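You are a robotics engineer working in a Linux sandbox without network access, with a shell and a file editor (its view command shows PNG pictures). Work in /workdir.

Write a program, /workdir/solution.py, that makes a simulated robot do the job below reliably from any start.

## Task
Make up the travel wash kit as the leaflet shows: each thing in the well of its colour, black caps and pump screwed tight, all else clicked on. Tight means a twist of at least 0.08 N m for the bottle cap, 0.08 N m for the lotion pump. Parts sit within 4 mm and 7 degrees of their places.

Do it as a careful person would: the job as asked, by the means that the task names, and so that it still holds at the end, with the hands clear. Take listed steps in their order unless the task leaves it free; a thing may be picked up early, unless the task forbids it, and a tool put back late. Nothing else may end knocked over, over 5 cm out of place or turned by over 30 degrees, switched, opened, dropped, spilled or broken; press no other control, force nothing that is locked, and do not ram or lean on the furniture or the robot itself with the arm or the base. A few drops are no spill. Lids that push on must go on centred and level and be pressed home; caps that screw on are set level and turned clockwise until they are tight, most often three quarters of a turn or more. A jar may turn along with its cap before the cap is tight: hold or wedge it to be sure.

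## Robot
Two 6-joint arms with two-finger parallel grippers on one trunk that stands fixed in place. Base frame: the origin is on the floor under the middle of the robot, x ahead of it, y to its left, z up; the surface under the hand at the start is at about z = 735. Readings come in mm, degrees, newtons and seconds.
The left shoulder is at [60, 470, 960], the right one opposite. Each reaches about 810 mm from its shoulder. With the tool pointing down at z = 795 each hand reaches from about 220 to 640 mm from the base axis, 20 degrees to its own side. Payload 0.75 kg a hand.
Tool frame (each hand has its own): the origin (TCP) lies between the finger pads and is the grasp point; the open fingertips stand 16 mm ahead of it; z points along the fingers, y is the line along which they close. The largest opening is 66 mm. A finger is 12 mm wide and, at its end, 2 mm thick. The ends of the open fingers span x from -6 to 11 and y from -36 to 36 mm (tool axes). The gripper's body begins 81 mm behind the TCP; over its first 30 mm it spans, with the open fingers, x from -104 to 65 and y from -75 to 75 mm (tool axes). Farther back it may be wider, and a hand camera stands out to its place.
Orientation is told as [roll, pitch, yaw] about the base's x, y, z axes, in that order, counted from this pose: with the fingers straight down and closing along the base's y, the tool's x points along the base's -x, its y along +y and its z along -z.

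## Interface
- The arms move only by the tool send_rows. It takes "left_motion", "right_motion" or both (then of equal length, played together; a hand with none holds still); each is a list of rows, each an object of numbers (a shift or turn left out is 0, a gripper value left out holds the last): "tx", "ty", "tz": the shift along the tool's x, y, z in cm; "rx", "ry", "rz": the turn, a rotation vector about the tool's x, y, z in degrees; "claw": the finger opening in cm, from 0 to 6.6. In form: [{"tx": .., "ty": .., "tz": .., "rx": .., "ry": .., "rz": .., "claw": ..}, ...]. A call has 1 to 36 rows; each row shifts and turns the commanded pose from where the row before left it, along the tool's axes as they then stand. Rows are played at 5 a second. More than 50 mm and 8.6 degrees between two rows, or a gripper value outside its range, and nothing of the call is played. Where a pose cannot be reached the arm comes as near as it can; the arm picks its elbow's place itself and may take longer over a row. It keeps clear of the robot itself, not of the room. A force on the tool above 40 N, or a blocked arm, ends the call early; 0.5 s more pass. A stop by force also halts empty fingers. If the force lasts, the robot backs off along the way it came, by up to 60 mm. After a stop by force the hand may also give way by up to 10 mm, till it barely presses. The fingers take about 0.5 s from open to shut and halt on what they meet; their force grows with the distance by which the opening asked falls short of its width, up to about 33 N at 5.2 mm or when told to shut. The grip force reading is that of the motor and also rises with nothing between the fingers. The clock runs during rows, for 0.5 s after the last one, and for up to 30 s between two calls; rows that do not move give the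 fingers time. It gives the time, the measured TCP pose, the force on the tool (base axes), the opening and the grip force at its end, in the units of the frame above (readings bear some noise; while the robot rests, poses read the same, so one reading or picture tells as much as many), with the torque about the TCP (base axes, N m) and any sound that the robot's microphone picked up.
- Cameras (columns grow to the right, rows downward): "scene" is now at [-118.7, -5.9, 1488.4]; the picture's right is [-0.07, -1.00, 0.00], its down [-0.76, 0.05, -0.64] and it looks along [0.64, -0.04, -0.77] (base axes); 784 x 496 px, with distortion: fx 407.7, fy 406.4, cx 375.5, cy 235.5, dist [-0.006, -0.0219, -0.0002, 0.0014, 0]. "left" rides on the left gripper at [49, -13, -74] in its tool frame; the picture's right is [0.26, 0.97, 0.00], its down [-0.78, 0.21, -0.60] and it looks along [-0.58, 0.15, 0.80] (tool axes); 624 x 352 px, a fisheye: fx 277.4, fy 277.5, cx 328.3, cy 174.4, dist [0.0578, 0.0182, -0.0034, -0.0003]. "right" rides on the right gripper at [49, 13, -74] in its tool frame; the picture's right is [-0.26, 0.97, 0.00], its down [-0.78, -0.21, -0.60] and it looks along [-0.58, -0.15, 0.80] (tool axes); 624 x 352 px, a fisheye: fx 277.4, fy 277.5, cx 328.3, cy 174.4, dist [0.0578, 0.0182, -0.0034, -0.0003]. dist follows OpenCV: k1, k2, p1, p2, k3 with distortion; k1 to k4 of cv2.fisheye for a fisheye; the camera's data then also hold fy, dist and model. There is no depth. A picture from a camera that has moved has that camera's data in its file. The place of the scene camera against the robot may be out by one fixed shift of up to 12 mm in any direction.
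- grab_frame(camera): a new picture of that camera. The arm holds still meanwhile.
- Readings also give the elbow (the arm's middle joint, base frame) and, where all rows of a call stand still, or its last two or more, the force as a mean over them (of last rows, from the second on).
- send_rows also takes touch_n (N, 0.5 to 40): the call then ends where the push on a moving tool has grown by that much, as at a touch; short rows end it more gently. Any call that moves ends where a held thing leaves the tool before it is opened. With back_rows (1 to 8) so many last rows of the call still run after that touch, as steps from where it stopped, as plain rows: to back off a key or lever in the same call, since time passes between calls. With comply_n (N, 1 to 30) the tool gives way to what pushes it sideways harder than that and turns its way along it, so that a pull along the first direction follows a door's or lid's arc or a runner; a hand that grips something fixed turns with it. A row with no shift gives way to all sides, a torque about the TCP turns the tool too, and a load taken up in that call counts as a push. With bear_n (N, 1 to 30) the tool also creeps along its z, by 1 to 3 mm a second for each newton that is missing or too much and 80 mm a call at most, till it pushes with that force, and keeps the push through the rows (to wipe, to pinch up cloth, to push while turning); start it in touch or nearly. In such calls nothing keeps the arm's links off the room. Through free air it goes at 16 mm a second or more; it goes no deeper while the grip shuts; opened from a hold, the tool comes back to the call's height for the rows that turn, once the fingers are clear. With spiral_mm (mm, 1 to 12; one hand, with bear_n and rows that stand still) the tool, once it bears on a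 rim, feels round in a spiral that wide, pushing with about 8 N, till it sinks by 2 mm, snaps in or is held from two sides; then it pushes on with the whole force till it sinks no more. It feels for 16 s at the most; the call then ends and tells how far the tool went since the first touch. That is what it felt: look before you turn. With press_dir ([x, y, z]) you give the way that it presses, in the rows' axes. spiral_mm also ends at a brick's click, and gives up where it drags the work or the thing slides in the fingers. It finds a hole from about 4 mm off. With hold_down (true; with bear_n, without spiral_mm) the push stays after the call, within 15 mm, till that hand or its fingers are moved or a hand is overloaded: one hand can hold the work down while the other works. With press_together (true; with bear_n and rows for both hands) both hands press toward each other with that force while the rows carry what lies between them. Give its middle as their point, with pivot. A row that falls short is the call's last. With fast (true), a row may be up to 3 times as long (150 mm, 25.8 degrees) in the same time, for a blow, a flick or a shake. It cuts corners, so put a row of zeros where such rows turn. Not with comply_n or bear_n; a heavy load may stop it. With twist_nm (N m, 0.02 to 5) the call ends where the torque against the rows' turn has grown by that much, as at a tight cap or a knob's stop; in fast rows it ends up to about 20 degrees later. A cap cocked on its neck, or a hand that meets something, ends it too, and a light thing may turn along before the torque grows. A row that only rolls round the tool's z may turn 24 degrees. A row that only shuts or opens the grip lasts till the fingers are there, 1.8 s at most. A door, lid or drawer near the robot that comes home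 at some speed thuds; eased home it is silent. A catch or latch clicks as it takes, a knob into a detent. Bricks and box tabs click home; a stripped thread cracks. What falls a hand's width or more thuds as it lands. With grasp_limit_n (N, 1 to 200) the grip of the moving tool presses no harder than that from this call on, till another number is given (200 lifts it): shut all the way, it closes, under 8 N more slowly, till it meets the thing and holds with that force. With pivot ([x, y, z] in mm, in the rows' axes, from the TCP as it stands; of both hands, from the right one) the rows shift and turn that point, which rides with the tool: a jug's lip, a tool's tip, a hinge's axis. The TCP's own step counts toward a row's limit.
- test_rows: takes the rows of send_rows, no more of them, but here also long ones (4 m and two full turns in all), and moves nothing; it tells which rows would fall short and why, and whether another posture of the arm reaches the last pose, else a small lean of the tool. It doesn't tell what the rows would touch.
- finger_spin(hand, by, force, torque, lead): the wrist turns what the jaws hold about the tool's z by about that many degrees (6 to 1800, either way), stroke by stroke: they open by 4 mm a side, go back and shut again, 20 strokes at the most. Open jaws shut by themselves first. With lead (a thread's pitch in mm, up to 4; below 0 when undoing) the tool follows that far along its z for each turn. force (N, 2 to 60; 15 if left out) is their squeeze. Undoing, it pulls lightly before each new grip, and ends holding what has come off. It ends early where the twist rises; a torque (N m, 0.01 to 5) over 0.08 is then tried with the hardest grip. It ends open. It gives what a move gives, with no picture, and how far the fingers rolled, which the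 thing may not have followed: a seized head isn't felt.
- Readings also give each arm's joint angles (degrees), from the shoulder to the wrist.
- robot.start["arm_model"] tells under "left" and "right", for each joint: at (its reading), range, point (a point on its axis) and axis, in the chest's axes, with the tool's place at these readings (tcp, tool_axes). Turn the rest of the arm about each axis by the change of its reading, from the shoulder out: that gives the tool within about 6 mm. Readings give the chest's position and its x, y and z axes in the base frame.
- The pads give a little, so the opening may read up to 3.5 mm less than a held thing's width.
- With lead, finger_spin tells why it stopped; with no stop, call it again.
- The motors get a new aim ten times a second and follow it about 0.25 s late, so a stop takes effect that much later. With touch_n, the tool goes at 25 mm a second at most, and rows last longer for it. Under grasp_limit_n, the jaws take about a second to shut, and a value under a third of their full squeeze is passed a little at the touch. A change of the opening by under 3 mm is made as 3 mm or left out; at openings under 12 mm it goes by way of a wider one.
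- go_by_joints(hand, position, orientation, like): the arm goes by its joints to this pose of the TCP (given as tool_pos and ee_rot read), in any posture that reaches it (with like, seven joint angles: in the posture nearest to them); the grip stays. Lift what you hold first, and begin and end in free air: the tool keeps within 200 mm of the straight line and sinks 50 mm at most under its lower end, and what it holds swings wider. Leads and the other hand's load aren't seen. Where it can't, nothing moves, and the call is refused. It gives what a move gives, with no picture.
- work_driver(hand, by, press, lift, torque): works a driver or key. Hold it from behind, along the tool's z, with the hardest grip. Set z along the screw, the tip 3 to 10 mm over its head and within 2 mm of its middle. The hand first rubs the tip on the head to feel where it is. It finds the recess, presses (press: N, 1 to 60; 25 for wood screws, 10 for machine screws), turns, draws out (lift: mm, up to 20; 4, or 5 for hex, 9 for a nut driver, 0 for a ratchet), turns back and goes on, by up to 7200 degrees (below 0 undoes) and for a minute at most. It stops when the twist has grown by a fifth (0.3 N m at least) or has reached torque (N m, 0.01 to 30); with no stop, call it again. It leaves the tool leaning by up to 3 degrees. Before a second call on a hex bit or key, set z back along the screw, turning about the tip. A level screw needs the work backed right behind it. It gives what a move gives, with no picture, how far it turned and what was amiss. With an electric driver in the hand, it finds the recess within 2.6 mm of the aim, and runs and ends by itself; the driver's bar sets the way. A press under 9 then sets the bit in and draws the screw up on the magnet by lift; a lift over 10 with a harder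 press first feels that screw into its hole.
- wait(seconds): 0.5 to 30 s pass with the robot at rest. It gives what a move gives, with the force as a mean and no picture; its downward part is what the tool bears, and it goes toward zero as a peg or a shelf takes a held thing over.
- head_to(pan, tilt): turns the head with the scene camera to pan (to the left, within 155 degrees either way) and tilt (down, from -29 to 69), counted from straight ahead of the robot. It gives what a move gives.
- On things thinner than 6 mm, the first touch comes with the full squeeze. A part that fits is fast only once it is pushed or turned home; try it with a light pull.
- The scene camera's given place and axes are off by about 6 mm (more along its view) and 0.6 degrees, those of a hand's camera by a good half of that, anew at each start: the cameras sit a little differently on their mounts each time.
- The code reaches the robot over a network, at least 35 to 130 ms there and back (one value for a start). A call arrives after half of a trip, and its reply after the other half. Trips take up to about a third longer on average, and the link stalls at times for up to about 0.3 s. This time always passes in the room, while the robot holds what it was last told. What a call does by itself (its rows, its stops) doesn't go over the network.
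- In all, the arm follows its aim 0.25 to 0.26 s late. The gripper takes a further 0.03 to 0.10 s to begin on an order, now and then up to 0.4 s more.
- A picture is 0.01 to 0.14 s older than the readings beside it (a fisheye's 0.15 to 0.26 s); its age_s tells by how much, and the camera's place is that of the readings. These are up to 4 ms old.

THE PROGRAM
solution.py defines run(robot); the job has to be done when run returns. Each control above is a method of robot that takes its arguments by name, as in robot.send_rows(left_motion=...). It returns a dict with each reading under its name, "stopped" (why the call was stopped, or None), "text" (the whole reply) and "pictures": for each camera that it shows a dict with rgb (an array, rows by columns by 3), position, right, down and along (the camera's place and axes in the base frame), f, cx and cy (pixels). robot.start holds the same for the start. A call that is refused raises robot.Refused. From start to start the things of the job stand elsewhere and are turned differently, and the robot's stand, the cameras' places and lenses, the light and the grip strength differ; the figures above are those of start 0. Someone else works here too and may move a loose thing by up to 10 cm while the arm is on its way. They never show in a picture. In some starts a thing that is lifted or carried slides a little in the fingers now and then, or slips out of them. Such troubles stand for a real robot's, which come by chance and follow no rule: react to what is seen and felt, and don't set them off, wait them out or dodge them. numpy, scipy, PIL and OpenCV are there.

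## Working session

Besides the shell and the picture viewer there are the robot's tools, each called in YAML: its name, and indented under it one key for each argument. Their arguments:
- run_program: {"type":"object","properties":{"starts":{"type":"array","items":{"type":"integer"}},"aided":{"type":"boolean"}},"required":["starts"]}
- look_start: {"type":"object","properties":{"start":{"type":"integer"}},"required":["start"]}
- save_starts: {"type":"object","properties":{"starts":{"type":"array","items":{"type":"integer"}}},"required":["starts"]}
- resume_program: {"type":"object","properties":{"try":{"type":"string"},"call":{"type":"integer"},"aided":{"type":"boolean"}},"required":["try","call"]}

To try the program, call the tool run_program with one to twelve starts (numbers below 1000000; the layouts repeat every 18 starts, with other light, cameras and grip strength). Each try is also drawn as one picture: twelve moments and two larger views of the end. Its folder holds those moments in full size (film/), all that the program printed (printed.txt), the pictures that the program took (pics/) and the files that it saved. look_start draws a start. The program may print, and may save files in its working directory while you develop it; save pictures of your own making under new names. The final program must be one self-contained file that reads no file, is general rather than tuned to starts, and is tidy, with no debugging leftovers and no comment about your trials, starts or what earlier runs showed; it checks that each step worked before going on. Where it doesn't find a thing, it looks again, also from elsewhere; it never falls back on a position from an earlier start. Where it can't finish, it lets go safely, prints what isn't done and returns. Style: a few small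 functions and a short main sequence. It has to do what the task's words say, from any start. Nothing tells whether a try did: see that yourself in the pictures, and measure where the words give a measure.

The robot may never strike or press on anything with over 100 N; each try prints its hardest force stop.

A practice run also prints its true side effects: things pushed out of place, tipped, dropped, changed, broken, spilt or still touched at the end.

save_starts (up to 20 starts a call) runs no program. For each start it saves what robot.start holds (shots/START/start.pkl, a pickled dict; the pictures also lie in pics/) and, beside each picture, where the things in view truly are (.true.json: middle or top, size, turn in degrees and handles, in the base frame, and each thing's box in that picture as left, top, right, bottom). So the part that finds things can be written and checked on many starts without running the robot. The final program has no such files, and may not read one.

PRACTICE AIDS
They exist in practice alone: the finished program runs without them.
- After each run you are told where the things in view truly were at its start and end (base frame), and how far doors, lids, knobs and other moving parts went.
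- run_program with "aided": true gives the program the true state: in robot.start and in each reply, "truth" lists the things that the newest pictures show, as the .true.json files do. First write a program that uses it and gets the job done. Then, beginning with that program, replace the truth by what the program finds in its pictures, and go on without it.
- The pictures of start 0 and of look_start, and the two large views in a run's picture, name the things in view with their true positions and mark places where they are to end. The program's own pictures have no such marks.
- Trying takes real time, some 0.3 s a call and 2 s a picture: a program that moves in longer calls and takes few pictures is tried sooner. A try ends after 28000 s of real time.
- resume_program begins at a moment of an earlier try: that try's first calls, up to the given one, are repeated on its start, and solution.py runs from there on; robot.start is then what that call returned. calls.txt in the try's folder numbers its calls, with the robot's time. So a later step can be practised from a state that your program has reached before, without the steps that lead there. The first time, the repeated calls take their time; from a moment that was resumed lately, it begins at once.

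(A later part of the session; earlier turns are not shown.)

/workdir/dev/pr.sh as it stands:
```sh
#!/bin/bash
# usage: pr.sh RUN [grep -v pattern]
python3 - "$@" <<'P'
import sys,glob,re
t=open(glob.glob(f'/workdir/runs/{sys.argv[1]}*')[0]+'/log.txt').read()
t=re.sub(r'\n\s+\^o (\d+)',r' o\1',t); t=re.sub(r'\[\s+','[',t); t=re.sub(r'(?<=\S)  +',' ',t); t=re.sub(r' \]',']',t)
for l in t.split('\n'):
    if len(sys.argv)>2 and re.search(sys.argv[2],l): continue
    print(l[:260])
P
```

run_program:
  starts: [43,44,45,46]
  aided: true

```text
start 43: the program ran to its end; ended at 731 s after 442 calls; force stops 1, the hardest at 40 N; side effects: none; picture: runs/024_start43/film.png
truly, at the start (base frame, mm): wash kit caddy middle [487.0, -14.0, 751.0], turned -90.0 degrees; shampoo bottle middle [413.0, 153.0, 774.0], turned -171.0 degrees; conditioner bottle middle [436.0, 288.0, 774.0], turned -7.0 degrees; lotion bottle middle [537.0, 162.0, 774.0], turned 12.0 degrees; day cream pot middle [323.0, -221.0, 750.0], turned -45.0 degrees; night cream pot middle [532.0, 267.0, 750.0], turned -109.0 degrees; toothbrush handle middle [288.0, -277.0, 770.0], turned 39.0 degrees; lip balm middle [287.0, 148.0, 766.0], turned 132.0 degrees; bottle nozzle middle [615.0, 248.0, 743.0], turned -11.0 degrees; bottle cap middle [384.0, 90.0, 747.0], turned 68.0 degrees; bottle nozzle middle [463.0, 353.0, 743.0], turned 107.0 degrees; bottle cap middle [353.0, -52.0, 747.0], turned 52.0 degrees; pot lid middle [664.0, 381.0, 740.0], turned 90.0 degrees; pot lid middle [686.0, 266.0, 740.0], turned -16.0 degrees; lotion pump middle [506.0, -168.0, 750.0], turned 10.0 degrees; pump cover middle [635.0, -260.0, 747.0], turned 170.0 degrees
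truly, at the end (base frame, mm): wash kit caddy middle [487.0, -14.0, 751.0], turned -90.0 degrees; shampoo bottle middle [413.0, 153.0, 774.0], turned -171.0 degrees; conditioner bottle middle [436.0, 288.0, 774.0], turned -7.0 degrees; lotion bottle middle [537.0, 162.0, 774.0], turned 12.0 degrees; day cream pot middle [459.0, 65.0, 770.0], turned 62.0 degrees; night cream pot middle [458.0, 9.0, 770.0], turned -46.0 degrees; toothbrush handle middle [458.0, -46.0, 776.0], turned 57.0 degrees; lip balm middle [458.0, -97.0, 772.0], turned 115.0 degrees; bottle nozzle middle [615.0, 248.0, 743.0], turned -11.0 degrees; bottle cap middle [384.0, 90.0, 747.0], turned 68.0 degrees; bottle nozzle middle [463.0, 353.0, 743.0], turned 107.0 degrees; bottle cap middle [353.0, -52.0, 747.0], turned 52.0 degrees; pot lid middle [459.0, 65.0, 785.0], turned 54.0 degrees; pot lid middle [458.0, 9.0, 785.0], turned -36.0 degrees; lotion pump middle [506.0, -168.0, 750.0], turned 10.0 degrees; pump cover middle [635.0, -260.0, 747.0], turned 170.0 degrees

start 44: the program ran to its end; ended at 633 s after 383 calls; force stops 0; side effects: none; picture: runs/024_start44/film.png
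truly, at the start (base frame, mm): wash kit caddy middle [502.0, -88.0, 751.0], turned -86.0 degrees; shampoo bottle middle [533.0, 102.0, 774.0], turned -81.0 degrees; conditioner bottle middle [604.0, 249.0, 774.0], turned 161.0 degrees; lotion bottle middle [316.0, -114.0, 774.0], turned -154.0 degrees; day cream pot middle [323.0, -23.0, 750.0], turned -106.0 degrees; night cream pot middle [386.0, 9.0, 750.0], turned -17.0 degrees; toothbrush handle middle [328.0, -247.0, 770.0], turned -38.0 degrees; lip balm middle [300.0, -293.0, 766.0], turned 91.0 degrees; bottle nozzle middle [399.0, 184.0, 743.0], turned -98.0 degrees; bottle cap middle [374.0, -84.0, 747.0], turned -71.0 degrees; bottle nozzle middle [528.0, 188.0, 743.0], turned 76.0 degrees; bottle cap middle [391.0, 132.0, 747.0], turned 137.0 degrees; pot lid middle [455.0, 252.0, 740.0], turned -130.0 degrees; pot lid middle [318.0, 69.0, 740.0], turned 162.0 degrees; lotion pump middle [482.0, -363.0, 750.0], turned 67.0 degrees; pump cover middle [341.0, -181.0, 747.0], turned -119.0 degrees
truly, at the end (base frame, mm): wash kit caddy middle [502.0, -88.0, 751.0], turned -86.0 degrees; shampoo bottle middle [533.0, 102.0, 774.0], turned -81.0 degrees; conditioner bottle middle [604.0, 249.0, 774.0], turned 161.0 degrees; lotion bottle middle [316.0, -114.0, 774.0], turned -154.0 degrees; day cream pot middle [466.0, -11.0, 770.0], turned -94.0 degrees; night cream pot middle [472.0, -66.0, 770.0], turned -13.0 degrees; toothbrush handle middle [475.0, -122.0, 776.0], turned -72.0 degrees; lip balm middle [479.0, -173.0, 772.0], turned 67.0 degrees; bottle nozzle middle [399.0, 184.0, 743.0], turned -98.0 degrees; bottle cap middle [374.0, -84.0, 747.0], turned -71.0 degrees; bottle nozzle middle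 [528.0, 188.0, 743.0], turned 76.0 degrees; bottle cap middle [391.0, 132.0, 747.0], turned 137.0 degrees; pot lid middle [466.0, -11.0, 785.0], turned 179.0 degrees; pot lid middle [472.0, -66.0, 785.0], turned 72.0 degrees; lotion pump middle [482.0, -363.0, 750.0], turned 67.0 degrees; pump cover middle [341.0, -181.0, 747.0], turned -119.0 degrees

start 45: the program ran to its end; ended at 708 s after 448 calls; force stops 0; side effects: none; picture: runs/024_start45/film.png
truly, at the start (base frame, mm): wash kit caddy middle [456.0, -82.0, 751.0], turned -90.0 degrees; shampoo bottle middle [648.0, 226.0, 774.0], turned 18.0 degrees; conditioner bottle middle [396.0, 226.0, 774.0], turned 79.0 degrees; lotion bottle middle [328.0, -46.0, 774.0], turned -20.0 degrees; day cream pot middle [410.0, -260.0, 750.0], turned 174.0 degrees; night cream pot middle [379.0, 127.0, 750.0], turned 60.0 degrees; toothbrush handle middle [488.0, 77.0, 770.0], turned 40.0 degrees; lip balm middle [361.0, -186.0, 766.0], turned -149.0 degrees; bottle nozzle middle [294.0, -100.0, 743.0], turned 39.0 degrees; bottle cap middle [306.0, 279.0, 747.0], turned -153.0 degrees; bottle nozzle middle [359.0, 62.0, 743.0], turned -154.0 degrees; bottle cap middle [576.0, 236.0, 747.0], turned -150.0 degrees; pot lid middle [435.0, 320.0, 740.0], turned -109.0 degrees; pot lid middle [512.0, 230.0, 740.0], turned 156.0 degrees; lotion pump middle [299.0, -194.0, 750.0], turned 100.0 degrees; pump cover middle [365.0, -350.0, 747.0], turned -11.0 degrees
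truly, at the end (base frame, mm): wash kit caddy middle [456.0, -82.0, 751.0], turned -90.0 degrees; shampoo bottle middle [648.0, 226.0, 774.0], turned 18.0 degrees; conditioner bottle middle [396.0, 226.0, 774.0], turned 79.0 degrees; lotion bottle middle [328.0, -46.0, 774.0], turned -20.0 degrees; day cream pot middle [427.0, -2.0, 770.0], turned 168.0 degrees; night cream pot middle [427.0, -58.0, 770.0], turned 24.0 degrees; toothbrush handle middle [427.0, -114.0, 776.0], turned -7.0 degrees; lip balm middle [426.0, -164.0, 772.0], turned -140.0 degrees; bottle nozzle middle [294.0, -100.0, 743.0], turned 39.0 degrees; bottle cap middle [306.0, 279.0, 747.0], turned -153.0 degrees; bottle nozzle middle [359.0, 62.0, 743.0], turned -154.0 degrees; bottle cap middle [576.0, 236.0, 747.0], turned -150.0 degrees; pot lid middle [427.0, -58.0, 785.0], turned -172.0 degrees; pot lid middle [427.0, -2.0, 785.0], turned 137.0 degrees; lotion pump middle [299.0, -194.0, 750.0], turned 100.0 degrees; pump cover middle [365.0, -350.0, 747.0], turned -11.0 degrees

start 46: the program ran to its end; ended at 687 s after 402 calls; force stops 1, the hardest at 41 N; side effects: none; picture: runs/024_start46/film.png
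truly, at the start (base frame, mm): wash kit caddy middle [502.0, 13.0, 751.0], turned -91.0 degrees; shampoo bottle middle [598.0, 406.0, 774.0], turned 93.0 degrees; conditioner bottle middle [306.0, 386.0, 774.0], turned 107.0 degrees; lotion bottle middle [537.0, 286.0, 774.0], turned 55.0 degrees; day cream pot middle [408.0, -230.0, 750.0], turned -27.0 degrees; night cream pot middle [637.0, 331.0, 750.0], turned -99.0 degrees; toothbrush handle middle [372.0, -80.0, 770.0], turned -131.0 degrees; lip balm middle [531.0, 232.0, 766.0], turned 45.0 degrees; bottle nozzle middle [378.0, 157.0, 743.0], turned 67.0 degrees; bottle cap middle [344.0, 50.0, 747.0], turned -9.0 degrees; bottle nozzle middle [353.0, 219.0, 743.0], turned 142.0 degrees; bottle cap middle [348.0, 309.0, 747.0], turned -62.0 degrees; pot lid middle [463.0, 216.0, 740.0], turned 159.0 degrees; pot lid middle [290.0, 231.0, 740.0], turned 3.0 degrees; lotion pump middle [437.0, -154.0, 750.0], turned 120.0 degrees; pump cover middle [315.0, -111.0, 747.0], turned 109.0 degrees
truly, at the end (base frame, mm): wash kit caddy middle [501.0, 15.0, 751.0], turned -92.0 degrees; shampoo bottle middle [598.0, 406.0, 774.0], turned 93.0 degrees; conditioner bottle middle [306.0, 386.0, 774.0], turned 107.0 degrees; lotion bottle middle [537.0, 286.0, 774.0], turned 55.0 degrees; day cream pot middle [476.0, 96.0, 770.0], turned 89.0 degrees; night cream pot middle [473.0, 40.0, 770.0], turned -68.0 degrees; toothbrush handle middle [471.0, -16.0, 776.0], turned -153.0 degrees; lip balm middle [470.0, -66.0, 772.0], turned -72.0 degrees; bottle nozzle middle [378.0, 157.0, 743.0], turned 67.0 degrees; bottle cap middle [344.0, 50.0, 747.0], turned -9.0 degrees; bottle nozzle middle [353.0, 219.0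, 743.0], turned 142.0 degrees; bottle cap middle [348.0, 309.0, 747.0], turned -62.0 degrees; pot lid middle [476.0, 96.0, 785.0], turned 152.0 degrees; pot lid middle [473.0, 40.0, 785.0], turned 99.0 degrees; lotion pump middle [437.0, -154.0, 750.0], turned 120.0 degrees; pump cover middle [315.0, -111.0, 747.0], turned 109.0 degrees
```

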